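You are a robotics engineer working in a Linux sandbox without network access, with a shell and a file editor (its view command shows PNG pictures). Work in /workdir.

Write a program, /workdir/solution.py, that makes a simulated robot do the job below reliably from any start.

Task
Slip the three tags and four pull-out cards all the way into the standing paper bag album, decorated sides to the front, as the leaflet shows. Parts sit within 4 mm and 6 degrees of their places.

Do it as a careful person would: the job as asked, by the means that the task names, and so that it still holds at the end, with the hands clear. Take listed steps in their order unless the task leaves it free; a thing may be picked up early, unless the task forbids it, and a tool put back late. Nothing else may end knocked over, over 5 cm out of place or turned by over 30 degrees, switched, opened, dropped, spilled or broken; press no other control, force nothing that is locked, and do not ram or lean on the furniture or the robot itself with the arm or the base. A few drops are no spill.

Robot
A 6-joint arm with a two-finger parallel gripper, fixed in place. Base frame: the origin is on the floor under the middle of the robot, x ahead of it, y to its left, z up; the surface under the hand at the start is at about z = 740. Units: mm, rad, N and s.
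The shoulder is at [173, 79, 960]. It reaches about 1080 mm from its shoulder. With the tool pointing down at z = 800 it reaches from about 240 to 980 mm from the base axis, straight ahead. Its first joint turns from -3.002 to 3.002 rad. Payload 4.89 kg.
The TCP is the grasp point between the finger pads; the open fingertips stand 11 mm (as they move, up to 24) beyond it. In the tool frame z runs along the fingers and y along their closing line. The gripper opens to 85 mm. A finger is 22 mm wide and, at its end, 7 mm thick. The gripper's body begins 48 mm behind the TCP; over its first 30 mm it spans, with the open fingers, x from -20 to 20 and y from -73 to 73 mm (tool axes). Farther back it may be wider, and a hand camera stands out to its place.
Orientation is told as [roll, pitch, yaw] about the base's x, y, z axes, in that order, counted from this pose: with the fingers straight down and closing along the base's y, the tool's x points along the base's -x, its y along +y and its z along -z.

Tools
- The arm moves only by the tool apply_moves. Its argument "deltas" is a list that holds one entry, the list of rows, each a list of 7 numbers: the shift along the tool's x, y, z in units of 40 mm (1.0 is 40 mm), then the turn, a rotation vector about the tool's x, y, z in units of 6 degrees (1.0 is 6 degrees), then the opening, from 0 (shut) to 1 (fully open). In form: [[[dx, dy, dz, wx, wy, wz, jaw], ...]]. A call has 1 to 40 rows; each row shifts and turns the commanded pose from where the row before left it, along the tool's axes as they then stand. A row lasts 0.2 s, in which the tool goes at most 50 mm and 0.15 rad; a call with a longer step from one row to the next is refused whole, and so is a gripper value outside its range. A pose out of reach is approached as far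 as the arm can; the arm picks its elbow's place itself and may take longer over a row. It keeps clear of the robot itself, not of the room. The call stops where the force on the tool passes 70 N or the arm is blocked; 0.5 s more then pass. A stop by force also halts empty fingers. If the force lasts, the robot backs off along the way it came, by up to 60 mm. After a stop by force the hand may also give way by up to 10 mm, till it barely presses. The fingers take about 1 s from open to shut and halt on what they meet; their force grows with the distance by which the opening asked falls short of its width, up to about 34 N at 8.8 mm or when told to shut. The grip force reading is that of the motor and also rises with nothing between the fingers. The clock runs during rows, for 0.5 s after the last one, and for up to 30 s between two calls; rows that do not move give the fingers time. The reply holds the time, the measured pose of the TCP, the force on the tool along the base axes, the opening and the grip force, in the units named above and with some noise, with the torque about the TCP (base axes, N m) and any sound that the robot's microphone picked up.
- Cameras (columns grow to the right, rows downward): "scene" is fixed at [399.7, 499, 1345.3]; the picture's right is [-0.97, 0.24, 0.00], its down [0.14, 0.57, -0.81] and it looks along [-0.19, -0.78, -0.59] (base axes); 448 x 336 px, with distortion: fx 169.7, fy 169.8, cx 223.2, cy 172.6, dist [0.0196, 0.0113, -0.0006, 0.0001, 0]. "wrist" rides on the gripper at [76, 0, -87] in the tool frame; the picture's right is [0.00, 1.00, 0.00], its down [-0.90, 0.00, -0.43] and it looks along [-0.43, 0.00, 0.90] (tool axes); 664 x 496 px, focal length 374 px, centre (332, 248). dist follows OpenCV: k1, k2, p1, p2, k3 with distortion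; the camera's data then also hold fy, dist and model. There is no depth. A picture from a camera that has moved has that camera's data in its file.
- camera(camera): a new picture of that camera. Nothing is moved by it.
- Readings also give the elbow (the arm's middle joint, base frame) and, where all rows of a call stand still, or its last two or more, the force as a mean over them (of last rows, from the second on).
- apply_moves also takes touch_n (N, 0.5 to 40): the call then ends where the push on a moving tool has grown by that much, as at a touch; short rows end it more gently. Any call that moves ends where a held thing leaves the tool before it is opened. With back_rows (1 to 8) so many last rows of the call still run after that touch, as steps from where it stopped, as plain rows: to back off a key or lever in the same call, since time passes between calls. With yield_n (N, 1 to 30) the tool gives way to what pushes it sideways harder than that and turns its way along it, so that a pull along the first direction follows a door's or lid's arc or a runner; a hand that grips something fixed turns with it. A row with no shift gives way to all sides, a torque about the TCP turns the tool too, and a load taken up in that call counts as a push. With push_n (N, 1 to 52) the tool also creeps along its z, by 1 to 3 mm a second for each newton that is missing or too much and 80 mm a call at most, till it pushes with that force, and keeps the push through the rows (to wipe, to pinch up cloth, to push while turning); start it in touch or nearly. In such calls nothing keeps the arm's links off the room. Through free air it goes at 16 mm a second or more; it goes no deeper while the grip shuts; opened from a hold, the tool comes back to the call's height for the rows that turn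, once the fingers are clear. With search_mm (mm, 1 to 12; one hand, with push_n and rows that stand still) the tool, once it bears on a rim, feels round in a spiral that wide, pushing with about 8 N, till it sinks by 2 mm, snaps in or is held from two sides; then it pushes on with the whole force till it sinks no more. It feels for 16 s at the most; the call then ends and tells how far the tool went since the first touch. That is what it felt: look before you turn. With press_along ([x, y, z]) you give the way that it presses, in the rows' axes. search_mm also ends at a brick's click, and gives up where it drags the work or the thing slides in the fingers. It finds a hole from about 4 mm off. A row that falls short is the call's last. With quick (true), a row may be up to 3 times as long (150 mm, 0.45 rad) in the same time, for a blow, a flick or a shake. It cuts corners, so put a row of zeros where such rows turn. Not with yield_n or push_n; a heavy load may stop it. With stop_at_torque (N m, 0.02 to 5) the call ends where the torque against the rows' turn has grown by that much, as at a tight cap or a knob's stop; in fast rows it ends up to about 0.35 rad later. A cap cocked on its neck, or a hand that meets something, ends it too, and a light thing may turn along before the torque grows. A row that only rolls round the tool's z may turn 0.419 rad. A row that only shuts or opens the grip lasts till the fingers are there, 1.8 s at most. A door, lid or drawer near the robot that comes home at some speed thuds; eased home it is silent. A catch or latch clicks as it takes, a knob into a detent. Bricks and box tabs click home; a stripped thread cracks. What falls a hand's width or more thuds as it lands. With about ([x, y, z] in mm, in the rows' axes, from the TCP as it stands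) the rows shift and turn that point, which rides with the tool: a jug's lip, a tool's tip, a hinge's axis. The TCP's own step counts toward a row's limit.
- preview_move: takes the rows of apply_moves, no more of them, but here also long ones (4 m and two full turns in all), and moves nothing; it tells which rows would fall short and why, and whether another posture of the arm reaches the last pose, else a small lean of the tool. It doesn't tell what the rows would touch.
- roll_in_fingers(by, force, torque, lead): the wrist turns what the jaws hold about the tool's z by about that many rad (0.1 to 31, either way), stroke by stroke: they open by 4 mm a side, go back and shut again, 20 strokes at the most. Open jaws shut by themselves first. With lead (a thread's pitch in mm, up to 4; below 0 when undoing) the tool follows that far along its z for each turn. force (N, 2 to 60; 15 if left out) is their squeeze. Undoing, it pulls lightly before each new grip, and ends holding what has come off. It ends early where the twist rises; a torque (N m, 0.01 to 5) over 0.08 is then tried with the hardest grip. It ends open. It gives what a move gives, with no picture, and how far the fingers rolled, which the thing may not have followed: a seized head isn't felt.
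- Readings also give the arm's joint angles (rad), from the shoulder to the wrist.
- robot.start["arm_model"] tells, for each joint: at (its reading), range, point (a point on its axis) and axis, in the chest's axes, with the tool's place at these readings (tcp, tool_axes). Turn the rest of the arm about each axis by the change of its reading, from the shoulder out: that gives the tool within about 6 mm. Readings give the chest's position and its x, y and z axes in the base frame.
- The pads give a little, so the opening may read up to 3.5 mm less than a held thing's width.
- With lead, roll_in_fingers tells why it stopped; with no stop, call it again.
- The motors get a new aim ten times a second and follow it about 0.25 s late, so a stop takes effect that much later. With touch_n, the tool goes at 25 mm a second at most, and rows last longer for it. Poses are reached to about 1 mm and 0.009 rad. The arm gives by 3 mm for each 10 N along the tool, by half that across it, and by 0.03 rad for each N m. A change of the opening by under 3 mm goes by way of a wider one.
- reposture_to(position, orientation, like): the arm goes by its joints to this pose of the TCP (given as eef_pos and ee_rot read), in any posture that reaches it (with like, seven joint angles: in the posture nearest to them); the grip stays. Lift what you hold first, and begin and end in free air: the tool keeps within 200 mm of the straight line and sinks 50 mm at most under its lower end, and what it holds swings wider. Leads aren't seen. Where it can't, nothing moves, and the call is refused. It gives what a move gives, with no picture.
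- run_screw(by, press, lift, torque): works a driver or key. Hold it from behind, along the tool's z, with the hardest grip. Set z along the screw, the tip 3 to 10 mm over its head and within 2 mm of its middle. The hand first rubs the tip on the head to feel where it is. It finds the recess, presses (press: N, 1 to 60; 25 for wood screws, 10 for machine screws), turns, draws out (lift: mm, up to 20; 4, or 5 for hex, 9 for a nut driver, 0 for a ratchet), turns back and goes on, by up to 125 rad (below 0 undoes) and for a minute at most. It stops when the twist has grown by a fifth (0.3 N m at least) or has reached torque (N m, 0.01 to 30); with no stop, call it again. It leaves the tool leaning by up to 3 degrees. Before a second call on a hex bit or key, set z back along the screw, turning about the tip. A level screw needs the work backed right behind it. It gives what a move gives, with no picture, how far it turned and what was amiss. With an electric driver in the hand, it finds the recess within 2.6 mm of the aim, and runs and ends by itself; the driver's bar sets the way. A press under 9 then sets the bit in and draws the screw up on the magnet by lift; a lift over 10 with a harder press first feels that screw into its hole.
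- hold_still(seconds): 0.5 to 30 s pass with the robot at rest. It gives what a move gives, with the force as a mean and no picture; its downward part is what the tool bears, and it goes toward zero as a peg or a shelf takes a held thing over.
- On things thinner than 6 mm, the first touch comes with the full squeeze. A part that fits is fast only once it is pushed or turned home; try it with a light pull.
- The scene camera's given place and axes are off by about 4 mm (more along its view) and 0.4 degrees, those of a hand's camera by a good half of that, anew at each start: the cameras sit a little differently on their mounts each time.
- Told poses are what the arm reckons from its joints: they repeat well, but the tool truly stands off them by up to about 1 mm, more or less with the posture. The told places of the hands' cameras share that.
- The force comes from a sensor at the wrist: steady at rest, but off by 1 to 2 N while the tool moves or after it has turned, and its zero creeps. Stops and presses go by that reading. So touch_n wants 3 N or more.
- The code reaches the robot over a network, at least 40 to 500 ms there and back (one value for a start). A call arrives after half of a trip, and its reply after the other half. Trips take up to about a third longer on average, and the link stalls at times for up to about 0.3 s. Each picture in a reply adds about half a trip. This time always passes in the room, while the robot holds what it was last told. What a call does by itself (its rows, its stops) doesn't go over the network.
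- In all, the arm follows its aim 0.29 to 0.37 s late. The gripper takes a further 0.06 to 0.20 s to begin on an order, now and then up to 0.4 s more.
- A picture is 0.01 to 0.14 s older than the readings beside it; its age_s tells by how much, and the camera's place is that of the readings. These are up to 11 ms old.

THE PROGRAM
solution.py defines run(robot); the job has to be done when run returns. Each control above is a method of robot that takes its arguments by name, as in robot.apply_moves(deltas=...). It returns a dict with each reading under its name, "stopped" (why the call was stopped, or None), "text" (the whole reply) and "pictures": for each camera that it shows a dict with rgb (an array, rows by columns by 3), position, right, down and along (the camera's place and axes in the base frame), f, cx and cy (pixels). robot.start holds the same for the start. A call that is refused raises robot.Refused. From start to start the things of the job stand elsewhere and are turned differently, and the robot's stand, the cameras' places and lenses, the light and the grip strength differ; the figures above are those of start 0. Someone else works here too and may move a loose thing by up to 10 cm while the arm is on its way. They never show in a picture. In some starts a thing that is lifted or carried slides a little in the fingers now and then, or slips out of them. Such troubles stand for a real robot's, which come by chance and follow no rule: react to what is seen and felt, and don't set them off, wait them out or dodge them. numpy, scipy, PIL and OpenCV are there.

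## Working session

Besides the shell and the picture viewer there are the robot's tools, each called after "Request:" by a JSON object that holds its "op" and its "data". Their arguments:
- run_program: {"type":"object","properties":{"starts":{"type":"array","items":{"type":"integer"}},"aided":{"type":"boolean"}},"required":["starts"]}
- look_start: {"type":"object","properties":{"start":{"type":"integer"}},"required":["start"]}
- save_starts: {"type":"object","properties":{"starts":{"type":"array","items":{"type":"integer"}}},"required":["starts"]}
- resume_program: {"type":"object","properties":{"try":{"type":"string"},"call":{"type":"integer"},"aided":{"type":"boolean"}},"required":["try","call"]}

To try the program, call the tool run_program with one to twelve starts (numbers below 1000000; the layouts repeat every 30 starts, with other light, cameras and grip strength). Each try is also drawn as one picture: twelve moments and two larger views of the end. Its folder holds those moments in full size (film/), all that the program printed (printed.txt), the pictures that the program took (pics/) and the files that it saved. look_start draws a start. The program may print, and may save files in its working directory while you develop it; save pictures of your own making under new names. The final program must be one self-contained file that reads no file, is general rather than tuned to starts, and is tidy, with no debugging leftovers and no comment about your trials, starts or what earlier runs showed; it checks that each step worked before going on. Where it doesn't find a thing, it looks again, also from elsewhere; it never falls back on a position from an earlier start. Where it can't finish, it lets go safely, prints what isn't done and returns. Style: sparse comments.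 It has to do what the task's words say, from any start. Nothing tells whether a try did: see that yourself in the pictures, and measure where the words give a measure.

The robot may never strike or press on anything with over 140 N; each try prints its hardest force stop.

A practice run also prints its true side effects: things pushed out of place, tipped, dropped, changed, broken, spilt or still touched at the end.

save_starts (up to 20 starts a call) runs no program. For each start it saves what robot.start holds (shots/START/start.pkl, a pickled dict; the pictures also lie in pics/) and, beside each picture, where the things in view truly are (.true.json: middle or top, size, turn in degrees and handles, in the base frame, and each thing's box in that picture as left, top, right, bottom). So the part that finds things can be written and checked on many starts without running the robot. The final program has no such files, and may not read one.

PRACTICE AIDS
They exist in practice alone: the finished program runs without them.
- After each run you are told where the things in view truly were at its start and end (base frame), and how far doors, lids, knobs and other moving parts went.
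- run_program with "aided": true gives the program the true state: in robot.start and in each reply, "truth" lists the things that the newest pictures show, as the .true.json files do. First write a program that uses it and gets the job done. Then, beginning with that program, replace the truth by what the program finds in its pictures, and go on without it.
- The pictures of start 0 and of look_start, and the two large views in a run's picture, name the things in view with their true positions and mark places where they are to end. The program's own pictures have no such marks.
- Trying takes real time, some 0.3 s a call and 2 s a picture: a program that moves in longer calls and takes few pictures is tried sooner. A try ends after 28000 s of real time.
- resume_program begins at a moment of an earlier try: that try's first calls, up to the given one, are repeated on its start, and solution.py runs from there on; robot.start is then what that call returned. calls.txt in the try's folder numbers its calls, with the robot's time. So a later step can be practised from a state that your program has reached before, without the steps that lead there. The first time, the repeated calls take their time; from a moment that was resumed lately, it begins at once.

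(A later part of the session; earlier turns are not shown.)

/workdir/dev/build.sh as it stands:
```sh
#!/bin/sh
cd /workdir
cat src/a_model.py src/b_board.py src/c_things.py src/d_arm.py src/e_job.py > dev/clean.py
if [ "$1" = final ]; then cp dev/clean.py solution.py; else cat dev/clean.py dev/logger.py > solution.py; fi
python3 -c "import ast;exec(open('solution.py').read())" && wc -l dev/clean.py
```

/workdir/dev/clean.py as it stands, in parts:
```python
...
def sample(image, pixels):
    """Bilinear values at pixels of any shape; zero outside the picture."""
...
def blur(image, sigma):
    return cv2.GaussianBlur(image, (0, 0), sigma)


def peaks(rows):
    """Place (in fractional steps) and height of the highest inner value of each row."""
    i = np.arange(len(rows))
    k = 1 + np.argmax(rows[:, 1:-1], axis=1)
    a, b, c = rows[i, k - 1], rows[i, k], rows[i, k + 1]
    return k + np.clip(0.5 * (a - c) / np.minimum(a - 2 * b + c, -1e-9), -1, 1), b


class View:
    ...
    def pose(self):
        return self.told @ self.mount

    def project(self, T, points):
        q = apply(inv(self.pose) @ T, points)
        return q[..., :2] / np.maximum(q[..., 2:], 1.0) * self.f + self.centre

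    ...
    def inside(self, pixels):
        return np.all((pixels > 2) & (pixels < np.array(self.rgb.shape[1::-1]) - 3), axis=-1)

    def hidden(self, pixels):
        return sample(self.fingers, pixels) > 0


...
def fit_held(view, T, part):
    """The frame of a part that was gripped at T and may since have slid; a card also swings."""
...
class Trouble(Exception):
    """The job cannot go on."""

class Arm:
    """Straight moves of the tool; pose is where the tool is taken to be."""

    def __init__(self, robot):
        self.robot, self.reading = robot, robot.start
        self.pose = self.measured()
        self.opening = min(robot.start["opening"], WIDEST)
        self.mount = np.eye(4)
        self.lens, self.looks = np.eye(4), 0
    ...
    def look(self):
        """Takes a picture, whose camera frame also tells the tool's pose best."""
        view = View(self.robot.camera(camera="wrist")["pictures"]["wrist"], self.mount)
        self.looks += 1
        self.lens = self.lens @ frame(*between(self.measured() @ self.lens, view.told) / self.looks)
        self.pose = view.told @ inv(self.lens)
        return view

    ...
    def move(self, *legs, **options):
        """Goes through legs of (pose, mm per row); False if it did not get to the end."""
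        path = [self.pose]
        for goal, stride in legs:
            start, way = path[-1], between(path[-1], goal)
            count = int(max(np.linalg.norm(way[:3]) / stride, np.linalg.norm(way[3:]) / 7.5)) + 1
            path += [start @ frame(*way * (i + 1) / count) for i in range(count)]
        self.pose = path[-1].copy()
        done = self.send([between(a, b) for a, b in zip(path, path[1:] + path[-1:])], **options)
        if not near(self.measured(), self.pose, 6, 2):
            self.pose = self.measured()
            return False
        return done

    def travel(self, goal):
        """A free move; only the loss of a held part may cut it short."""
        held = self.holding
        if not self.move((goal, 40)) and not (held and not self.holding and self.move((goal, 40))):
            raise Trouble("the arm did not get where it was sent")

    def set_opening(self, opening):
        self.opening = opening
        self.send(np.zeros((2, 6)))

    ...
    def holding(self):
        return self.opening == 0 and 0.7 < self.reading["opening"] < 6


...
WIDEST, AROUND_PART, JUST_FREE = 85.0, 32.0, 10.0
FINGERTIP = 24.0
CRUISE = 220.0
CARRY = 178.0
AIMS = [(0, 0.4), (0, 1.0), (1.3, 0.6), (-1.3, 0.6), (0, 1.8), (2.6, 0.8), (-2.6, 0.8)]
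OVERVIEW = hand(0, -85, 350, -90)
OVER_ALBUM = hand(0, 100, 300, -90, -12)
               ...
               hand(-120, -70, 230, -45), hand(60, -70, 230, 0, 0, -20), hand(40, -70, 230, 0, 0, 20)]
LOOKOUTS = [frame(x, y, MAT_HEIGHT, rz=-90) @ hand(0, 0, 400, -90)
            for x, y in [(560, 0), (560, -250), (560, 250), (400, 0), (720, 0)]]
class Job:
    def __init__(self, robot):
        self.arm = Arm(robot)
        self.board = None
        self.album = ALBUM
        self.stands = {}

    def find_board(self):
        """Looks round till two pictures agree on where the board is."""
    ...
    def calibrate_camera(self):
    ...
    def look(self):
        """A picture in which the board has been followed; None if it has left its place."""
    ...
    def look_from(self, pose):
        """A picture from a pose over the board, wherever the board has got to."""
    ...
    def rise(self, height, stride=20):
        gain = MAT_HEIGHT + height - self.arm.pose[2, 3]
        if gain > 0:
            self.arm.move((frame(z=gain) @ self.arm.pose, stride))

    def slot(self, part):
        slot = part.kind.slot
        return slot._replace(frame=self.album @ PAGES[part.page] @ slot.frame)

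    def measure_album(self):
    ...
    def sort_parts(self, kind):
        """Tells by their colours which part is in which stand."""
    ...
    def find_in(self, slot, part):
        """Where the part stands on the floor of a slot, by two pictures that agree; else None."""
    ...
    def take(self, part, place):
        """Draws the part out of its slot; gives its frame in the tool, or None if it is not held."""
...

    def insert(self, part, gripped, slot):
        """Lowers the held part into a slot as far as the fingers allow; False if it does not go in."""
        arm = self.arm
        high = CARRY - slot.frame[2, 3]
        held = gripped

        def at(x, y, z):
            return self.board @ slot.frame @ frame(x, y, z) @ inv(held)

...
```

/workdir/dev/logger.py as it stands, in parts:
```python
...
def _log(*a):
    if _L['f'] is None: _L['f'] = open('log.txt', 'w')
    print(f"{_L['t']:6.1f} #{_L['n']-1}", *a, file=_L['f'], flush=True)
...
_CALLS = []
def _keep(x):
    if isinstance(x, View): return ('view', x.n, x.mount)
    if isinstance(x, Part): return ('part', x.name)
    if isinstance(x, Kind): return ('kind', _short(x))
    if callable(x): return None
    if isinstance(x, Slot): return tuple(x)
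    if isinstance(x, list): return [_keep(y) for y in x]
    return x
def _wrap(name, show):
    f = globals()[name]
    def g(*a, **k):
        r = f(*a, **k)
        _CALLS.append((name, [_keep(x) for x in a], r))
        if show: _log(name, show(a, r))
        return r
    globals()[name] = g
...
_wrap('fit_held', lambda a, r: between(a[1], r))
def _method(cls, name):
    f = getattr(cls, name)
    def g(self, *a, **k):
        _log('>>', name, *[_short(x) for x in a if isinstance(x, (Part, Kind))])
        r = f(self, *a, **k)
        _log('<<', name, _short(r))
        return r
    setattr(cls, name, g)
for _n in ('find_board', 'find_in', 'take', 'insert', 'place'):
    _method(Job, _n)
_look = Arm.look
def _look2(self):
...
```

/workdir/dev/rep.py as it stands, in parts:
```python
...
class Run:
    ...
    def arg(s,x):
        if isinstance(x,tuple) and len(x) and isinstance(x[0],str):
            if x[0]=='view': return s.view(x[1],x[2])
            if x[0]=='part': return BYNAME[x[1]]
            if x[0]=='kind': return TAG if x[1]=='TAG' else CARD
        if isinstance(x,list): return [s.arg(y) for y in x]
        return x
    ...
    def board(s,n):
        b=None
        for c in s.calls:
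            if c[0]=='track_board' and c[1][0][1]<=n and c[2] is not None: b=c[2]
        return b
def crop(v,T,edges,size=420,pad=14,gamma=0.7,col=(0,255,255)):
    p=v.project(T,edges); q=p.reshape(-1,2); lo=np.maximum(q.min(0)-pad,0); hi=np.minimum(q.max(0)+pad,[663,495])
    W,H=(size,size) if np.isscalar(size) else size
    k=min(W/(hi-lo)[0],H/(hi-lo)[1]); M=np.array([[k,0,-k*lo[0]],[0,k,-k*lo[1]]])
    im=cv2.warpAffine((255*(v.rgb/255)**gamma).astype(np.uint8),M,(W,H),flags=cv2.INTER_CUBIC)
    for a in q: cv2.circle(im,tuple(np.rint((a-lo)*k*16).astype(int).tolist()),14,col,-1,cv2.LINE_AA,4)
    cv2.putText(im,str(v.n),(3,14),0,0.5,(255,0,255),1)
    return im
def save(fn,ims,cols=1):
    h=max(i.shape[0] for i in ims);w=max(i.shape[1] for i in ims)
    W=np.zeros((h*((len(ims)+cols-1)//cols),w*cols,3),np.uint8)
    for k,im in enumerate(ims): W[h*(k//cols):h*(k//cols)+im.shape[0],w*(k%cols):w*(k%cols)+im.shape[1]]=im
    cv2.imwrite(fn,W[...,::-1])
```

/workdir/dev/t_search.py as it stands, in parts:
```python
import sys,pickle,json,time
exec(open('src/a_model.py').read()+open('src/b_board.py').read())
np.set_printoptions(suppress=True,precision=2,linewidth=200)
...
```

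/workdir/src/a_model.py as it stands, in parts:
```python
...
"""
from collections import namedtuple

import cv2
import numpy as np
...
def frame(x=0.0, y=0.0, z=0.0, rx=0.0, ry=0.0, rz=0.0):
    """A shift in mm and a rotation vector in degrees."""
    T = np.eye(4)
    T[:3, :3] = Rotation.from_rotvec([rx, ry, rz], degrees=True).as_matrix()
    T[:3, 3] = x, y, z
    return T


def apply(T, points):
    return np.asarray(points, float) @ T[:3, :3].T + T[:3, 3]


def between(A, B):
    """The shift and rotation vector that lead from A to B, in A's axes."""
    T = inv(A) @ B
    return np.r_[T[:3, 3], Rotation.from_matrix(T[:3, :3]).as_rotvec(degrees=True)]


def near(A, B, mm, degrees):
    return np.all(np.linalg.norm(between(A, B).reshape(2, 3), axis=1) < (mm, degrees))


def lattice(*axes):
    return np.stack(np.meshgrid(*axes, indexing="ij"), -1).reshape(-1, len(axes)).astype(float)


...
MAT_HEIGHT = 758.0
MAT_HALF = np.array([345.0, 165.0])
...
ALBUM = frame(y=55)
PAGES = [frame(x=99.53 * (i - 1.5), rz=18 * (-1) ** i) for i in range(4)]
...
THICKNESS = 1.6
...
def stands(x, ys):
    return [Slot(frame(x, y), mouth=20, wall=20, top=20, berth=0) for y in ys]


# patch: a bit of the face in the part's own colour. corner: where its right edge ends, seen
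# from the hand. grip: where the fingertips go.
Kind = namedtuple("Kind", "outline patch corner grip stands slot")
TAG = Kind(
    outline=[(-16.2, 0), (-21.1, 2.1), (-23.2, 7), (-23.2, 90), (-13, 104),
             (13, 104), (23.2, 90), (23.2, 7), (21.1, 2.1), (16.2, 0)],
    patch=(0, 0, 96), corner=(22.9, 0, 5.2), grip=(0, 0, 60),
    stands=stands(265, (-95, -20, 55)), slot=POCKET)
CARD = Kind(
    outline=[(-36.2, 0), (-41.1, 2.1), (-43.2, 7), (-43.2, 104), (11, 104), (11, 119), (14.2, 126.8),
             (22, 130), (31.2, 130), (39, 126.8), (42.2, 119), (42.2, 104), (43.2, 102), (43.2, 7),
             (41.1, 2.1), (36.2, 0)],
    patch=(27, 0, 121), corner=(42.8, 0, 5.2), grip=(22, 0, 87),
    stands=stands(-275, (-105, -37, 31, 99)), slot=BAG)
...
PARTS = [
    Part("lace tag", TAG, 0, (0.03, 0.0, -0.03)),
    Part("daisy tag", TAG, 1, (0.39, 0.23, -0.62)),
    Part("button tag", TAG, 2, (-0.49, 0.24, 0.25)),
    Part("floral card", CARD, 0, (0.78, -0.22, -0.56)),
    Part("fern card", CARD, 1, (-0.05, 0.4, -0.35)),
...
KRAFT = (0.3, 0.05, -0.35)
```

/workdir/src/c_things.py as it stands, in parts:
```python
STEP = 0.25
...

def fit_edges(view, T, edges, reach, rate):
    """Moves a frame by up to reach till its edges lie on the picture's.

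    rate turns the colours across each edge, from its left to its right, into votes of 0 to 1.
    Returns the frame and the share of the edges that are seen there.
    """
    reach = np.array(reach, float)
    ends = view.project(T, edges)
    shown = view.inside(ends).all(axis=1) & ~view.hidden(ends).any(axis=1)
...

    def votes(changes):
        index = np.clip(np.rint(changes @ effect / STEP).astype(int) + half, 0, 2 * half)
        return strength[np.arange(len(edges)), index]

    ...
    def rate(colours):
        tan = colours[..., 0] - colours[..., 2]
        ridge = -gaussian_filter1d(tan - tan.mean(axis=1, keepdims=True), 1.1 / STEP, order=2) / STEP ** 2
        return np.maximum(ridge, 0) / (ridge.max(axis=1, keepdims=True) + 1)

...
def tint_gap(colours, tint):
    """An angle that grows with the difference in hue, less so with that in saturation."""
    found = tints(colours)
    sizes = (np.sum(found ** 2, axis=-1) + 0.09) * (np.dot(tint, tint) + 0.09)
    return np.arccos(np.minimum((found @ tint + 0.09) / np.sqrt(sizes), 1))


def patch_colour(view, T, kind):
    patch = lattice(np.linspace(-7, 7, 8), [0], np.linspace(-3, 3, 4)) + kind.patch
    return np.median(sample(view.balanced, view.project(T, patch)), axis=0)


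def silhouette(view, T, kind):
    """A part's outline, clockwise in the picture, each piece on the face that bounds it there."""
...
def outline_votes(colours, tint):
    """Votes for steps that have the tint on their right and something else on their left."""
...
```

```bash
cd /workdir && cp -r src src_v15 && python3 - <<'E'
s=open('src/c_things.py').read()
old=s[s.index('def fit_edges'):s.index('    def votes(changes)')]
new='''def shown_edges(view, T, edges):
    """The edges that the fingers leave in sight, and their normals in the picture."""
    ends = view.project(T, edges)
    shown = view.inside(ends).all(axis=1) & ~view.hidden(ends).any(axis=1)
    along = (ends[:, 1] - ends[:, 0])[shown]
    return edges[shown], along[:, ::-1] * [-1, 1] / np.linalg.norm(along, axis=1, keepdims=True)


def colours_across(view, T, edges, normal, half):
    """The colours across each edge, from half steps left of it to as many on its right."""
    ends = view.project(T, edges)
    line = ends[:, :1] + np.linspace(0.1, 0.9, 12)[:, None] * np.diff(ends, axis=1)
    across = STEP * np.arange(-half, half + 1)[:, None] * normal[:, None]
    return sample(view.balanced, line[:, None] + across[:, :, None]).mean(axis=2)


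def fit_edges(view, T, edges, reach, rate):
    """Moves a frame by up to reach till its edges lie on the picture's.

    rate turns the colours across the edges into votes of 0 to 1.
    Returns the frame and the share of the edges that are seen there.
    """
    reach, count = np.array(reach, float), len(edges)
    edges, normal = shown_edges(view, T, edges)
    if len(edges) < max(5, count / 3):
        return T, 0.0
    moves = np.diag(reach)[reach > 0]
    middle = edges.mean(axis=1)
    effect = np.array([np.sum(normal * (view.project(T @ frame(*m), middle)
                                        - view.project(T @ frame(*-m), middle)), axis=1) / 2
                       for m in moves])
    half = int((np.abs(effect).sum(axis=0).max() + 8) / STEP)
    strength = rate(colours_across(view, T, edges, normal, half))

'''
s=s.replace(old,new)
open('src/c_things.py','w').write(s)
E
cat > src/c_tray.py <<'E'


def fit_outline(views, T, kind, tint, spread, pivot):
    """Fits a free part's frame to its outline in some pictures; also gives the share seen."""
    def moved(c):
        return T @ frame(*pivot) @ frame(*c * spread) @ inv(frame(*pivot))

    def errors(c):
        return np.concatenate([np.sum(normal * (view.project(moved(c), points) - found), axis=1) / 0.4
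                               for view, points, normal, found in marks] + [c])

    change = np.zeros(6)
    for reach in (8, 5, 3, 2):
        marks, count, at, half = [], 1, moved(change), int((reach + 4) / STEP)
        for view in views:
            sight = (inv(at) @ view.pose)[:3, 3] - pivot
            edges, normal = shown_edges(view, at, silhouette(view, at, kind))
            if len(edges) and abs(sight[1]) > 0.25 * np.linalg.norm(sight):
                votes = outline_votes(colours_across(view, at, edges, normal, half), tint)
                place, height = peaks(votes * (1 - (STEP * np.arange(-half, half + 1) / (reach + 2)) ** 2))
                points, good = edges.mean(axis=1), height > 0.35
                found = view.project(at, points) + STEP * (place - half)[:, None] * normal
                marks.append((view, points[good], normal[good], found[good]))
                count += len(edges)
        change = least_squares(errors, change, loss="cauchy", f_scale=reach / 2).x
    return moved(change), np.sum(np.abs(errors(change)[:-6]) < 2.5) / count


def box(T, x, y, z):
    """The map from the cube of corners ±1 to a box with these ranges in a frame."""
    low, high = np.transpose([x, y, z])
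    return T @ frame(*(low + high) / 2) @ np.diag([*(high - low) / 2, 1])


def cover(view, board, boxes):
    """Where in a picture some boxes on the board are."""
    mask = np.zeros(view.rgb.shape[:2], np.float32)
    for B in boxes:
        corners = view.project(board @ B, lattice(*[(-1, 1)] * 3))
        cv2.fillConvexPoly(mask, cv2.convexHull(np.rint(corners).astype(np.int32)), 1)
    return mask


def stray_votes(view, board, furniture):
    """1 where a picture shows something stray, -1 on bare ground, 0 on known things."""
    known = cv2.dilate(cover(view, board, furniture), np.ones((7, 7))) + view.fingers > 0
    mat = cv2.erode(cover(view, board, [BOARD_BOX]), np.ones((15, 15))) > 0
    light = view.log.mean(axis=2)
    pale = mat & (light > np.percentile(light[mat], 70) + 0.2)
    return blur(np.float32((2 * np.maximum(view.coloured, pale) - 1) * ~known), 1.0)


def stray_frames(views, board, furniture, kind):
    """Frames in which a part of this kind covers the most that is stray in the pictures."""
    votes = [stray_votes(view, board, furniture) for view in views]
    outline = np.float32(kind.outline)
    face = np.array([(x, 0, z) for x, z in lattice(np.arange(-42, 43, 6), np.arange(1, 130, 6))
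                     if cv2.pointPolygonTest(outline, (x, z), False) > 0])
    middle = face.mean(axis=0)

    def frames(guesses):
        """A guess holds the middle's x and y, the lowest point's z, the slope and the turn."""
        turn = Rotation.from_rotvec(guesses[:, 3:] * (1, 1, 0)) * Rotation.from_rotvec(guesses[:, 3:] * (0, 0, 1))
        T = np.tile(np.eye(4), (len(guesses), 1, 1))
        T[:, :3, :3] = turn.as_matrix() @ frame(rx=-90)[:3, :3]
        T[:, :3, 3] = guesses[:, :3] - T[:, :3, :3] @ middle
        T[:, 2, 3] = guesses[:, 2] - (T[:, 2, :3] @ face.T).min(axis=1)
        return board @ T

    def score(guesses):
        T = frames(guesses)
        points = face @ T[:, :3, :3].transpose(0, 2, 1) + T[:, None, :3, 3]
        total = 0
        for view, vote in zip(views, votes):
            sight = points.mean(axis=1) - view.pose[:3, 3]
            size = np.abs(np.sum(sight * T[:, :3, 1], axis=1)) / np.linalg.norm(sight, axis=1) ** 3
            total += size * (sample(vote, view.project(np.eye(4), points)).mean(axis=1) - 0.05)
        return total

    spots = lattice(np.arange(-370, 400, 8), np.arange(-250, 200, 8), (0, 20, 40))
    weight = np.mean([sample(vote, view.project(board, spots)) for view, vote in zip(views, votes)], axis=0)
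    weight = np.maximum(weight, 1e-3) ** 3
    rng = np.random.default_rng(0)
    guesses = np.c_[rng.choice(spots, 3000, p=weight / weight.sum()) * (1, 1, 0),
                    rng.normal(0, 0.6, (3000, 2)), rng.uniform(-np.pi, np.pi, 3000)]
    for keep, size in zip(np.geomspace(80, 8, 30).astype(int), np.geomspace(1, 0.05, 30)):
        guesses = guesses[np.argsort(-score(guesses))[:keep]]
        steps = rng.normal(0, size, (keep, 24, 6)) * (9, 9, 3, 0.25, 0.25, 0.3) * np.linspace(0, 1, 24)[:, None]
        tries = guesses[:, None] + steps
        tries[..., 2] = tries[..., 2].clip(-18, 22)
        guesses = tries[np.arange(keep), score(tries.reshape(-1, 6)).reshape(keep, -1).argmax(axis=1)]
    return frames(guesses)


def find_stray(views, board, furniture, part):
    """The frame of a part that has fallen; None if the pictures do not show it."""
    middle = frame(z=52)
    starts = []
    for T in stray_frames(views, board, furniture, part.kind):
        for flip in (frame(), frame(rx=180), frame(ry=180), frame(rz=180)):
            start = T @ middle @ flip @ inv(middle)
            if not any(near(start, other, 5, 5) for other in starts):
                starts.append(start)
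    best = (0.3, None)
    eye = np.mean([view.pose[:3, 3] for view in views], axis=0)
    for start in starts:
        side = np.sign(apply(inv(start), eye)[1])
        tint, other = (KRAFT, part.tint) if side > 0 else (part.tint, KRAFT)
        facing = [view for view in views if side * (inv(start) @ view.pose)[1, 3] > 0]
        T, seen = fit_outline(facing, start, part.kind, tint, np.full(6, 5.0), middle[:3, 3])
        colours = np.array([patch_colour(view, T, part.kind) for view in facing])
        seen += 0.1 * np.mean(np.sign(tint_gap(colours, other) - tint_gap(colours, tint)))
        if DEBUG: print('   ', round(seen, 2), between(board, T @ middle))
        if seen > best[0]:
            best = (seen, T)
    return best[1]
DEBUG = False


BOARD_BOX = box(frame(), *np.outer(MAT_HALF, (-1, 1)), (-18, 0))


def furniture_boxes(album, standing):
    """Boxes round all that is on or by the board; standing lists the parts' kinds and frames."""
    boxes = [box(frame(0, 185, -18, rx=55), (-230, 230), (0, 340), (-60, 0))]
    for page in PAGES:
        boxes += [box(album @ page, (-53, 53), (-3.5, 3.5), (0, 116)),
                  box(album @ page, (-25, 25), (-14.5, 14.5), (0, 16))]
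    boxes += [box(album @ page, (-48, 10), (-8.5, 0), (28, 76)) for page in PAGES[:3]]
    for kind in (TAG, CARD):
        half = kind.corner[0] + 7
        boxes += [box(stand.frame, (-half, half), (-9, 9), (0, 20)) for stand in kind.stands]
    for kind, T in standing:
        boxes.append(box(T, (-kind.corner[0] - 1, kind.corner[0] + 1), (-2.5, 2.5), (0, 104)))
        if kind is CARD:
            boxes.append(box(T, (10, 43), (-2.5, 2.5), (104, 130)))
    return boxes
E
sed -i 's#src/c_things.py#src/c_things.py src/c_tray.py#' dev/build.sh; dev/build.sh
cat > /tmp/a.py <<'E'
exec(open('/workdir/dev/rep.py').read())
import time
DEBUG=len(sys.argv)>1
ST=[TAG.stands[0],TAG.stands[2],TAG.stands[1],CARD.stands[2],CARD.stands[0],CARD.stands[3],CARD.stands[1]]
ims=[]
for s,k in ((8,0),(13,6),(18,6),(21,6)):
    r=Run(f'runs/015_start{s}'); n=len(glob.glob(r.d+'/v*.pkl'))
    views=[r.view(i) for i in range(n-7,n)]; B=r.board(n-4)
    for v in views: v.told=B@inv(r.board(v.n))@v.told
    standing=[(p.kind, ALBUM@PAGES[p.page]@p.kind.slot.frame if i<k else ST[i].frame) for i,p in enumerate(PARTS) if i!=k]
    fb=furniture_boxes(ALBUM,standing)
    t=time.time(); T=find_stray(views,B,fb,PARTS[k])
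    print(s,time.time()-t, None if T is None else (apply(T,(0,0,52 if k<3 else 65)), np.degrees(np.arccos(-T[2,1]))))
    v=views[3]
    ims.append(cv2.resize(np.uint8(np.clip(v.rgb*0.5+stray_votes(v,B,fb)[...,None]*[60,0,-60]+50,0,255))[:330],None,fx=.7,fy=.7))
    ims.append(np.hstack([crop(v,T,silhouette(v,T,PARTS[k].kind),230) for v in (views[3],views[2])]) if T is not None else ims[-1]*0)
save('/tmp/m.png',ims,2)
E
python3 /tmp/a.py
```

```text
881 dev/clean.py
8 6.287692070007324 (array([653.27, -16.36, 795.75]), np.float64(43.12216384250038))
13 4.846771955490112 (array([615.13, -69.21, 769.23]), np.float64(12.102508026202623))
18 6.34155797958374 (array([ 648.76, -187.5 ,  821.14]), np.float64(72.0340048124768))
21 4.610789775848389 (array([699.38, -49.05, 816.07]), np.float64(60.554283596988064))
```

View /tmp/m.png

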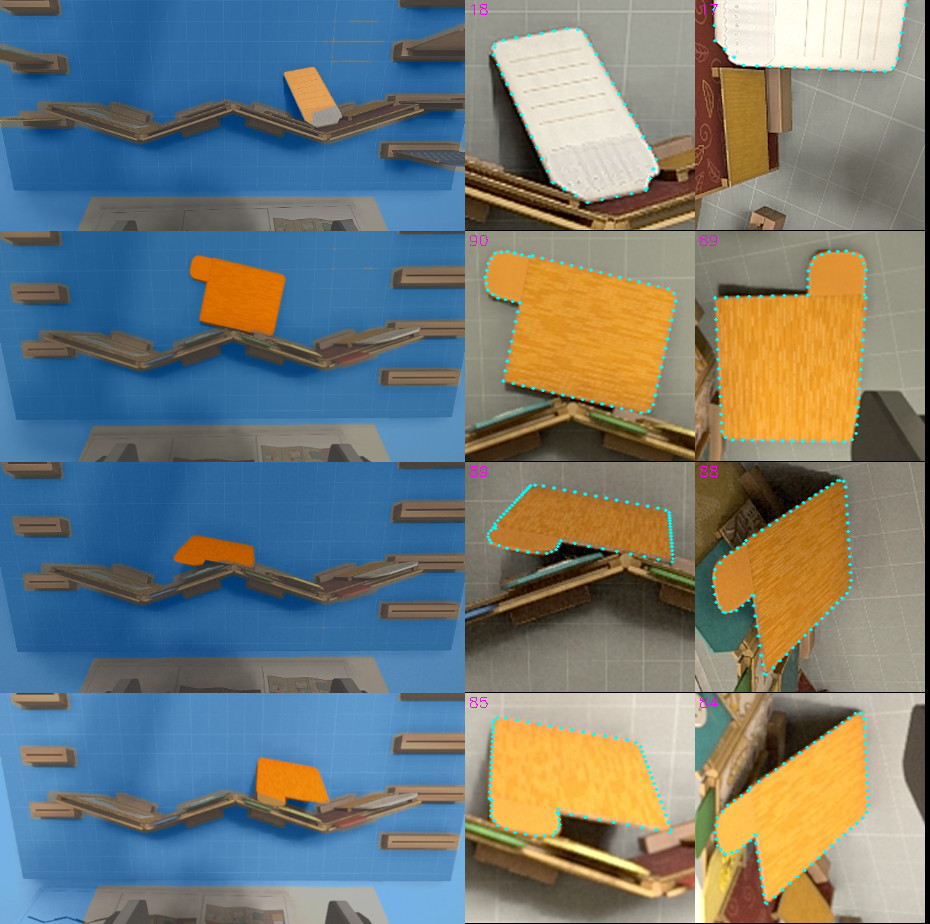

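```bash
cd /workdir && python3 - <<'E'
s=open('src/a_model.py').read()
s=s.replace('''from the hand. grip: where the fingertips go.
Kind = namedtuple("Kind", "outline patch corner grip stands slot")''','''from the hand. grip: where the fingertips go. neck: the middle, width and heights at which
# a fallen part can be pinched by its edges.
Kind = namedtuple("Kind", "outline patch corner grip neck stands slot")''')
s=s.replace("grip=(0, 0, 60),","grip=(0, 0, 60), neck=(0, 46.4, (72, 42, 12)),")
s=s.replace("grip=(22, 0, 87),","grip=(22, 0, 87), neck=(26.6, 31.2, (107.5,)),")
open('src/a_model.py','w').write(s)

s=open('src/d_arm.py').read()
old=s[s.index("            start, way = path[-1]"):s.index("        self.pose = path[-1].copy()")]
s=s.replace(old,"            path += way(path[-1], goal, stride)\n")
s=s.replace('''class Arm:''','''def heading(T):
    return np.degrees(np.arctan2(-T[0, 1], T[1, 1]))


def way(A, B, stride):
    """Tool poses on a straight line from A to B that never turn the wrist through its stop."""
    turn, shift = heading(B) - heading(A), B[:3, 3] - A[:3, 3]
    rest = between(frame(rz=turn) @ A, B)[3:]
    count = int(max(np.linalg.norm(shift) / stride, (abs(turn) + np.linalg.norm(rest)) / 8)) + 1
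    poses = []
    for t in np.arange(1, count + 1) / count:
        poses.append(frame(rz=t * turn) @ A @ frame(0, 0, 0, *t * rest))
        poses[-1][:3, 3] = A[:3, 3] + t * shift
    return poses


class Arm:''')
s=s.replace('''    def travel(self, goal):
        """A free move; only the loss of a held part may cut it short."""
        held = self.holding
        if not self.move((goal, 40)) and not (held and not self.holding and self.move((goal, 40))):
            raise''','''    def travel(self, *goals):
        """A free move; only the loss of a held part may cut it short."""
        held = self.holding
        if not self.move(*[(goal, 40) for goal in goals]) and held == self.holding:
            raise''')
s=s.replace('''0.7 < self.reading["opening"] < 6''','''self.reading["opening"] > 0.7''')
open('src/d_arm.py','w').write(s)
E
cat > src/d_pinch.py <<'E'


def hand(x, y, z, turn=0.0, tip=0.0, lean=0.0):
    """A tool pose with the fingers down and, unless turned, the camera on the right."""
    return frame(x, y, z, tip, lean) @ frame(rz=turn) @ frame(rx=180)


def fingertip(opening):
    """How far the fingertips stand beyond the TCP."""
    return np.sqrt(57.5 ** 2 - (opening / 2 - 5.5) ** 2) - 33.2


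def hand_points(opening):
    """Points that fill the fingers, the gripper, its camera and the wrist."""
    half, tip = opening / 2, fingertip(opening)
    blocks = [((-11, 11), (half, half + 8), (tip - 18, tip)),
              ((-13, 13), (half, half + 20), (-25, tip - 18)),
              ((-22, 22), (0, max(62, half + 32)), (-80, -25)),
              ((-42, 42), (0, 42), (-200, -80)),
              ((42, 102), (0, 28), (-120, -70))]
    points = np.concatenate([lattice(*[np.linspace(a, b, 2 + int((b - a) / 7)) for a, b in block])
                             for block in blocks])
    return np.r_[points, points * (1, -1, 1)]


def collides(points, furniture):
    points = points[points[:, 2] < 270]
    return np.any(points[:, 2] < -18) or any(np.any(np.abs(apply(inv(B), points)).max(axis=1) < 1)
                                             for B in furniture + [BOARD_BOX])


def handy(tool):
    """Whether the wrist can take this pose close over the board and keep off the table."""
    tilt = np.degrees(np.arccos(-tool[2, 2].clip(-1, 1)))
    return -150 < heading(frame(rz=-90) @ tool) < 120 and tilt < (69 if tool[0, 2] < -8 * abs(tool[1, 2]) else 40)


def pinch(kind, height, slant, turn, roll):
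    """A tool frame on a part, with the fingertips' lowest corners beside its neck."""
    x, width, _ = kind.neck
    tool = hand(0, 0, height + (3 if slant > 90 else min(11, 4 * np.tan(np.radians(slant)))), turn, slant)
    return frame(x, rz=roll) @ tool @ frame(-11 * np.sign(tool[1, 0].round(3)), 0, -fingertip(width))


def pinches(kind, T, furniture):
    """Free ways to pinch a fallen part, the best first, each with the direction off its face."""
    face = 180 * (T[2, 1] > 0)
    options = []
    for height, slant, turn, roll in lattice(kind.neck[2], (SLANT, 40, 55, 70, 90, 105, 120), (-90, 90),
                                             (0, 12, -12, 25, -25)):
        tool = T @ pinch(kind, height, slant, turn, face + roll)
        upright = (height, slant, turn, roll) == (kind.neck[2][0], SLANT, -90, 0)
        if handy(tool):
            cost = 4 * abs(tool[2, 1]) + abs(roll) / 40 + abs(slant - 90) / 200 - 0.6 * upright
            options.append((cost, tool, -(T @ frame(rz=face + roll))[:3, 1]))
    points = hand_points(kind.neck[1] + PINCH_GAP)
    for _, tool, off in sorted(options, key=lambda option: option[0]):
        if not collides(apply(tool, points) + 4 * off, furniture):
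            yield tool, off


SLANT, PINCH_GAP = 25.0, 11.0
RESTING = frame(-85, -80, 1, rz=-90) @ frame(rx=-90)
E
python3 - <<'E'
s=open('/workdir/src/e_job.py').read()
s=s[s.index('\nWIDEST'):]
s=s.replace('LOOKOUTS =','''SURVEY = [hand(x, y, 300, -90, tip) for x, y, tip in [
    (220, 140, -28), (0, 140, -28), (-220, 140, -28), (-220, -40, -16), (220, -40, -16), (0, -90, -8)]]
LOOKOUTS =''')
s=s.replace("        self.stands = {}\n","        self.stands = {}\n        self.left = list(PARTS)\n")
s=s[:s.index('    def insert(')]+'''    def bring(self, held, slot):
        """Long ways lead over the bare mat, where a part that slips does no harm."""
        start, end = (inv(self.board) @ self.arm.pose @ held)[0, 3], slot.frame[0, 3]
        if abs(end - start) > 150:
            self.arm.travel(*[self.board @ frame(x, LANE, CARRY, rx=-15) @ inv(held)
                              for x in (np.clip(start, -170, 170), end + 0.1 * (start - end))])

    def in_hand(self, view, part, gripped):
        """The part's present frame in the tool."""
        arm = self.arm
        if arm.reading["opening"] < 10:
            trimming = max(0.0, arm.reading["opening"] - THICKNESS)
            return inv(arm.pose) @ fit_held(view, arm.pose @ frame(y=-trimming / 2) @ gripped, part)
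        pivot = frame(part.kind.neck[0], 0, part.kind.neck[2][0] + 3)
        fits = [fit_outline([view], arm.pose @ gripped @ pivot @ frame(rx=swing) @ inv(pivot), part.kind,
                            part.tint, np.array([0.5, 1, 3, 4, 1, 2]), pivot[:3, 3])
                for swing in range(-30, 31, 4)]
        return inv(arm.pose) @ max(fits, key=lambda fit: fit[1])[0]

    def insert(self, part, gripped, slot):
        """Lowers the held part into a slot as far as the fingers allow; False if it does not go in."""
        arm = self.arm
        high = CARRY - slot.frame[2, 3]
        held = gripped
        by_edges = arm.reading["opening"] > 10
        berth, top = (max(slot.berth, 1.5), slot.top + 20) if by_edges else (slot.berth, slot.top + 2.5)

        def at(x, y, z):
            return self.board @ slot.frame @ frame(x, y, z) @ inv(held)

        for dx, dy in AIMS:
            if by_edges:
                self.carry(part, held, slot.frame @ frame(0, -120, high) @ inv(held))
                view = self.look() or arm.look()
            else:
                view = self.look_from(slot.frame @ frame(0, -40, high) @ inv(gripped))
            if not arm.holding:
                return False
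            held = self.in_hand(view, part, gripped)
            arm.move((at(0, -40, high - 15), 15), (at(dx, -berth, high - 15), 15),
                     (at(dx, -berth, high - 30), 5))
            if self.look() is None and not by_edges:
                continue
            clear = arm.holding and arm.move((at(dx, -berth, slot.wall + 9), 3), touch_n=3)
            if clear and (self.look() is not None or by_edges) and arm.holding:
                clear = arm.move((at(dx, -berth, slot.wall - 2), 1.5),
                                 (at(dx, dy + by_edges, max(slot.mouth + 2, slot.wall - 15)), 1.5),
                                 (at(dx, dy + by_edges, slot.mouth - 8), 1.2), touch_n=3)
                if clear:
                    self.look()
                    end = max(-4, top - apply(inv(held), (0, 0, FINGERTIP))[2])
                    arm.move((at(dx / 2, 0, end + 5), 5), (at(dx / 2, 0, end), 1.2), touch_n=3.5)
                    if between(self.board @ slot.frame, arm.pose @ held)[2] < max(end + 5, slot.mouth - 20):
                        return True
            if not arm.holding:
                return False
            self.rise(at(0, 0, high - 15)[2, 3] - MAT_HEIGHT, 8)
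        return False

    def let_go(self):
        arm = self.arm
        if arm.opening == 0:
            arm.set_opening(arm.reading["opening"] + 7.5)
        self.rise(CRUISE, 15)
        arm.opening = WIDEST

    def furniture(self, part):
        """All that stands round while this part is on its way."""
        return furniture_boxes(self.album, [
            (other.kind, (self.stands[other.name] if other in self.left else self.slot(other)).frame)
            for other in PARTS if other is not part])

    def carry(self, part, held, goal):
        """Takes a held part to a tool pose over the board, no higher than need be."""
        start, furniture = inv(self.board) @ self.arm.pose, self.furniture(part)
        half = part.kind.corner[0] + 6
        sheet = lattice(np.linspace(-half, half, 18), (-4, 4), np.arange(-6, 110, 6))
        points = np.r_[hand_points(self.arm.reading["opening"]), apply(held, sheet)]
        for lift in range(25, 300, 45):
            up, over = frame(z=lift) @ start, frame(z=max(0, start[2, 3] + lift - goal[2, 3])) @ goal
            if not any(collides(apply(T, points) - (0, 0, 8), furniture) for T in way(up, over, 12)):
                break
        self.arm.travel(self.board @ up, self.board @ over, self.board @ goal)

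    def lay_down(self, part, held):
        """Lays a held part on the bare mat, face up if it can, and lets go."""
        arm = self.arm
        points = hand_points(arm.reading["opening"])
        length = part.kind.neck[2][0]
        for face, slope in lattice((0, 180), (0, 30, 60, 75)):
            tool = RESTING @ frame(z=-length) @ frame(rx=slope) @ frame(rz=face) @ inv(held)
            if handy(tool) and apply(tool, points)[:, 2].min() > -15:
                break
        corners = apply(held, np.insert(part.kind.outline, 1, 0, axis=1))
        tool = frame(z=1 - apply(tool, np.r_[points, corners])[:, 2].min()) @ tool
        self.carry(part, held, frame(z=25) @ tool)
        if arm.holding:
            arm.move((self.board @ tool, 3), touch_n=3)
        self.let_go()

    def seek(self, part):
        """The frame on the board of a part that is neither in its stand nor in the album."""
        for shift in (frame(), frame(40, -60, 30), frame(-60, 30, 60)):
            views = []
            for pose in SURVEY:
                views.append(self.look_from(shift @ pose))
                views[-1].told = inv(self.board) @ views[-1].told
            T = find_stray(views, np.eye(4), self.furniture(part), part)
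            if T is not None:
                return T
        raise Trouble(f"the {part.name} is nowhere to be seen")

    def pinch_up(self, tool, off, width):
        """Feels down beside a fallen part and shuts on its edges; whether it is held."""
        arm = self.arm

        def at(height):
            return self.board @ frame(*height * off) @ tool

        arm.opening = width + PINCH_GAP
        arm.travel(frame(z=CRUISE - tool[2, 3]) @ at(12))
        if not arm.move((at(12), 5), touch_n=5):
            return False
        arm.look()
        arm.move((at(4), 2), (at(-3), 0.7), touch_n=3)
        arm.set_opening(0)
        if abs(arm.reading["opening"] - width + 1) > 4:
            return False
        arm.move((frame(*self.board[:3, :3] @ (12 * off)) @ arm.pose, 4))
        return arm.holding

    def pick_up(self, part):
        """Gets a fallen part into a hold from which it can go in, laying it out anew if need be."""
        kind, misses = part.kind, 0
        upright = inv(pinch(kind, kind.neck[2][0], SLANT, -90, 0))
        for _ in range(10):
            T = self.seek(part)
            options = list(islice(pinches(kind, T, self.furniture(part)), misses + 1))
            if not options:
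                raise Trouble(f"the {part.name} lies where the fingers cannot get at it")
            tool, off = options[misses % len(options)]
            held = inv(tool) @ T
            if not self.pinch_up(tool, off, kind.neck[1]):
                misses += 1
                self.let_go()
            elif near(held, upright, 1, 1):
                return held
            else:
                misses = 0
                self.lay_down(part, held)
        raise Trouble(f"the {part.name} cannot be picked up")

    def place(self, part):
        for _ in range(8):
            self.measure_album()
            slot = self.slot(part)
            place = self.find_in(self.stands[part.name], part)
            held = self.pick_up(part) if place is None else self.take(part, place)
            if held is not None and place is not None:
                self.bring(held, slot)
            arrived = self.arm.holding
            if arrived and not self.insert(part, held, slot) and self.arm.holding:
                self.lay_down(part, held)
            self.let_go()
            if arrived and self.find_in(slot, part) is not None:
                return
        raise Trouble(f"the {part.name} does not go in")


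def run(robot):
    job = Job(robot)
    try:
        job.calibrate_camera()
        for kind in (CARD, TAG):
            job.sort_parts(kind)
        while job.left:
            job.place(job.left[0])
            job.left.pop(0)
        print("All tags and cards are in the album.")
    except (Trouble, robot.Refused) as trouble:
        print(f"Stopped: {trouble}. Not in the album: {', '.join(part.name for part in job.left)}.")
    job.rise(350)
'''
open('/workdir/src/e_job.py','w').write(s.replace("CARRY = 178.0\n","CARRY = 178.0\nLANE = -80.0\n"))
s=open('/workdir/src/a_model.py').read()
open('/workdir/src/a_model.py','w').write(s.replace("import namedtuple\n","import namedtuple\nfrom itertools import islice\n"))
s=open('/workdir/dev/logger.py').read()
s=s.replace("def _method(","""_wrap('find_stray', lambda a, r: None if r is None else (a[3].name, apply(r, (0, 0, 52)), 'up' if r[2, 1] < 0 else 'DOWN', 'tilt', round(np.degrees(np.arccos(abs(r[2, 1])))), 'top', round(np.degrees(np.arctan2(r[1, 2], r[0, 2])))))
def _method(""")
s=s.replace("'insert', 'place'):","'insert', 'place', 'pick_up', 'pinch_up', 'lay_down'):")
s=s.replace("_look = Arm.look","""_ih = Job.in_hand
def _ih2(self, view, part, gripped):
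    r = _ih(self, view, part, gripped)
    _CALLS.append(('in_hand', [_keep(view), _keep(part), self.arm.pose @ gripped], self.arm.pose @ r))
    if self.arm.reading['opening'] > 10: _log('in_pinch', between(gripped, r))
    return r
Job.in_hand = _ih2
_look = Arm.look""")
s=s.replace("return ('view', x.n, x.mount)","return ('view', x.n, x.mount, x.told)")
open('/workdir/dev/logger.py','w').write(s)
s=open('/workdir/dev/rep.py').read()
s=s.replace("if x[0]=='view': return s.view(x[1],x[2])","""if x[0]=='view':
                v=s.view(x[1],x[2])
                if len(x)>3: v.told=x[3]
                return v""")
open('/workdir/dev/rep.py','w').write(s)
E
cat > dev/build.sh <<'E'
#!/bin/sh
cd /workdir
cat src/*.py > dev/clean.py
if [ "$1" = final ]; then cp dev/clean.py solution.py; else cat dev/clean.py dev/logger.py $1 > solution.py; fi
python3 -c "import ast;exec(open('solution.py').read())" && wc -l dev/clean.py
E
cat > dev/drop.py <<'E'

# ---- development: let go of each part once on its way, to practise picking it up ----
import zlib
_D = dict(done=set(), rng=None)
_MODE = 'lane'
_take = Job.take
def _take2(self, part, place):
    _D['part'] = part
    return _take(self, part, place)
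Job.take = _take2
_bring = Job.bring
def _bring2(self, held, slot):
    arm, part = self.arm, _D['part']
    if _D['rng'] is None: _D['rng'] = np.random.default_rng(zlib.crc32(np.asarray(arm.robot.start['pictures']['wrist']['rgb']).tobytes()))
    rng = _D['rng']
    if part.name in _D['done']: return _bring(self, held, slot)
    _D['done'].add(part.name)
    goals = []
    arm.travel = lambda *g: goals.extend(g)
    _bring(self, held, slot)
    del arm.travel
    goals += [self.board @ slot.frame @ frame(0, y, CARRY - slot.frame[2, 3] - z) @ inv(held) for y, z in ((-40, 0), (-1, 15))]
    fine, legs = [arm.pose], [0]
    for k, g in enumerate(goals):
        w = way(fine[-1], g, 4); fine += w; legs += [k] * len(w)
    i = rng.integers(1, len(fine))
    path = [arm.pose]
    for g in goals[:legs[i]] + [fine[i]]: path += way(path[-1], g, 40)
    arm.move(*[(g, 40) for g in goals[:legs[i]] + [fine[i] @ held @ frame(z=100) @ frame(ry=rng.uniform(-12, 2) * (part.kind is CARD)) @ frame(z=-100) @ inv(held)]])
    _log('DROP', apply(inv(self.board) @ arm.pose @ held, (0, 0, 0)))
    arm.set_opening(9); arm.set_opening(0)
Job.bring = _bring2
E
cat > dev/summ.py <<'E'
import sys,re,glob
V='-v' in sys.argv; Q='-q' in sys.argv
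for d in sorted(sum([glob.glob(a) for a in sys.argv[1:]],[]),key=lambda s:(s.split('_start')[0],int(s.split('start')[-1]))):
    L=open(d+'/log.txt').read().split('\n'); out=[]; 
    num=lambda s:[float(x) for x in re.findall(r'-?\d+\.\d*',s.replace('float64',''))]
    for i,l in enumerate(L):
        if ' calibrate ' in l and 'None' in l: out.append('CALFAIL')
        if '>> place' in l: out.append('\n  '+l.split()[4][:4]+':')
        if 'fit_edges' in l and 'fit_part' not in L[i+1]:
            v=num(l)
            if V or v[7]<0.7: out.append('alb(%.1f,%.1f|%.2f)'%(v[1],v[2],v[7]))
        elif 'fit_edges' in l and V: v=num(l); out.append('p(%.1f,%.1f|%.2f%s)'%(v[1],v[3],v[7],' NONE' if 'None' in L[i+1] else ''))
        if '<< find_in' in l and not V: out.append('no' if 'None' in l else 'ok')
        if 'find_corner None' in l: out.append('nocorner')
        if 'track_board None' in l and V: out.append('NOTRACK'+l.split()[1])
        if '>> find_board' in l and i>5: out.append('REFIND')
        if 'fit_held' in l: v=num(l); out.append('h(%.0f,%.1f,%.0f)'%tuple(v[1:4]))
        if 'DROP' in l: v=num(l); out.append('DROP(%.0f,%.0f)'%tuple(v[1:3]))
        if 'find_stray' in l:
            v=num(l); out.append('LOST'+l.split()[1] if 'None' in l else '%s[%.0f,%.0f %s t%s a%s]'%(l.split()[1],v[1],v[2],'DOWN' if 'DOWN' in l else 'up',*re.findall(r"', (-?\d+)",l)))
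        if '<< pinch_up' in l: out.append('got' if 'True' in l else 'MISS')
        if '>> lay_down' in l: out.append('lay')
        if '>> nudge' in l: out.append('nudge')
        if 'in_pinch' in l: v=num(l); out.append('e(%.1f,%.1f,%.1f|%.0f,%.0f,%.0f)'%tuple(v[1:7]) if V else 'e%.0f'%v[4])
        if 'stopped' in l:
            v=num(l.split('}')[1])
            if 'left the' in l or v[2]>758+30 or V: out.append(('SLIP' if 'left the' in l else 'T')+'%.0f'%(v[2]-758))
        elif 'SLIPPED' in l: out.append('slip')
    lines=(d+' '+' '.join(out)).split('\n')
    if Q: lines=[l for l in lines if not re.fullmatch(r'\s*\w+: ok h\([^)]*\) ok\s*',l)]
    print('\n'.join(lines))
E
ls src; dev/build.sh dev/drop.py
```

```text
a_model.py
b_board.py
c_things.py
c_tray.py
d_arm.py
d_pinch.py
e_job.py
1070 dev/clean.py
```

Request:
{"op": "run_program", "data": {"starts": [0,1,2], "aided": true}}

```text
start 0: the program ran to its end; ended at 74 s after 42 calls; force stops 0; side effects: none; picture: runs/016_start0/film.png
truly, at the start (base frame, mm): floral pull-out middle [661.0, 205.0, 823.0], turned -90.0 degrees; fern pull-out middle [525.0, 205.0, 823.0], turned -90.0 degrees; dotted pull-out middle [729.0, 205.0, 823.0], turned -90.0 degrees; striped pull-out middle [593.0, 205.0, 823.0], turned -90.0 degrees; lace bookmark middle [533.0, -335.0, 810.0], turned -90.0 degrees; daisy bookmark middle [684.0, -335.0, 810.0], turned -90.0 degrees; button bookmark middle [609.0, -335.0, 810.0], turned -90.0 degrees
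truly, at the end (base frame, mm): floral pull-out middle [661.0, 205.0, 823.0], turned -90.0 degrees; fern pull-out middle [525.0, 205.0, 823.0], turned -90.0 degrees; dotted pull-out middle [729.0, 205.0, 823.0], turned -90.0 degrees; striped pull-out middle [593.0, 205.0, 823.0], turned -90.0 degrees; lace bookmark middle [553.0, -343.0, 780.0], turned -98.0 degrees; daisy bookmark middle [684.0, -335.0, 810.0], turned -90.0 degrees; button bookmark middle [609.0, -335.0, 810.0], turned -90.0 degrees; zigzag bag album middle [683.0, -70.0, 816.0], turned -90.0 degrees; album pocket leaflet middle [920.0, -72.0, 873.0], turned -91.0 degrees; pocket project board middle [630.0, -70.0, 759.0], turned -90.0 degrees
Stopped: the arm did not get where it was sent. Not in the album: lace tag, daisy tag, button tag, floral card, fern card, dotted card, striped card.

start 1: the program ran to its end; ended at 88 s after 45 calls; force stops 0; side effects: none; picture: runs/016_start1/film.png
truly, at the start (base frame, mm): floral pull-out middle [661.0, 205.0, 823.0], turned -90.0 degrees; fern pull-out middle [525.0, 205.0, 823.0], turned -90.0 degrees; dotted pull-out middle [729.0, 205.0, 823.0], turned -90.0 degrees; striped pull-out middle [593.0, 205.0, 823.0], turned -90.0 degrees; lace bookmark middle [533.0, -335.0, 810.0], turned -90.0 degrees; daisy bookmark middle [683.0, -335.0, 810.0], turned -90.0 degrees; button bookmark middle [609.0, -335.0, 810.0], turned -90.0 degrees; zigzag bag album middle [683.0, -70.0, 816.0], turned -90.0 degrees; cloth middle [624.0, 433.0, 746.0], its own corners [[486.0, 535.0, 743.0], [485.0, 328.0, 745.0], [775.0, 353.0, 741.0], [762.0, 491.0, 741.0]], 59% lying open; pocket project board middle [630.0, -70.0, 759.0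], turned -90.0 degrees
truly, at the end (base frame, mm): fern pull-out middle [525.0, 205.0, 823.0], turned -90.0 degrees; lace bookmark middle [490.0, 21.0, 759.0], turned -90.0 degrees; daisy bookmark middle [683.0, -335.0, 810.0], turned -90.0 degrees; button bookmark middle [609.0, -335.0, 810.0], turned -90.0 degrees; zigzag bag album middle [683.0, -70.0, 816.0], turned -90.0 degrees; album pocket leaflet middle [910.0, -96.0, 873.0], turned -91.0 degrees; pocket project board middle [630.0, -70.0, 759.0], turned -90.0 degrees
Stopped: the arm did not get where it was sent. Not in the album: lace tag, daisy tag, button tag, floral card, fern card, dotted card, striped card.

start 2: the program ran to its end; ended at 75 s after 45 calls; force stops 0; side effects: none; picture: runs/016_start2/film.png
truly, at the start (base frame, mm): floral pull-out middle [711.0, 155.0, 823.0], turned -90.0 degrees; fern pull-out middle [575.0, 155.0, 823.0], turned -90.0 degrees; dotted pull-out middle [779.0, 155.0, 823.0], turned -90.0 degrees; striped pull-out middle [643.0, 155.0, 823.0], turned -90.0 degrees; lace bookmark middle [583.0, -385.0, 810.0], turned -90.0 degrees; daisy bookmark middle [734.0, -385.0, 810.0], turned -90.0 degrees; button bookmark middle [659.0, -385.0, 810.0], turned -90.0 degrees; zigzag bag album middle [733.0, -120.0, 816.0], turned -90.0 degrees; pocket project board middle [680.0, -120.0, 759.0], turned -90.0 degrees
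truly, at the end (base frame, mm): floral pull-out middle [711.0, 155.0, 823.0], turned -90.0 degrees; fern pull-out middle [575.0, 155.0, 823.0], turned -90.0 degrees; dotted pull-out middle [779.0, 155.0, 823.0], turned -90.0 degrees; striped pull-out middle [643.0, 155.0, 823.0], turned -90.0 degrees; lace bookmark middle [555.0, -297.0, 759.0], turned -90.0 degrees; daisy bookmark middle [734.0, -385.0, 810.0], turned -90.0 degrees; button bookmark middle [659.0, -385.0, 810.0], turned -90.0 degrees; zigzag bag album middle [733.0, -120.0, 816.0], turned -90.0 degrees; pocket project board middle [680.0, -120.0, 759.0], turned -90.0 degrees; album pocket leaflet middle [970.0, -77.0, 873.0], turned -88.0 degrees
Stopped: the arm did not get where it was sent. Not in the album: lace tag, daisy tag, button tag, floral card, fern card, dotted card, striped card.
```

```bash
cd /workdir && python3 dev/summ.py 'runs/016_*'
```

```text
runs/016_start0 
  lace: ok SLIP264 no
runs/016_start1 
  lace: ok DROP(-91,-80) no
runs/016_start2 
  lace: ok DROP(177,-81) no
```

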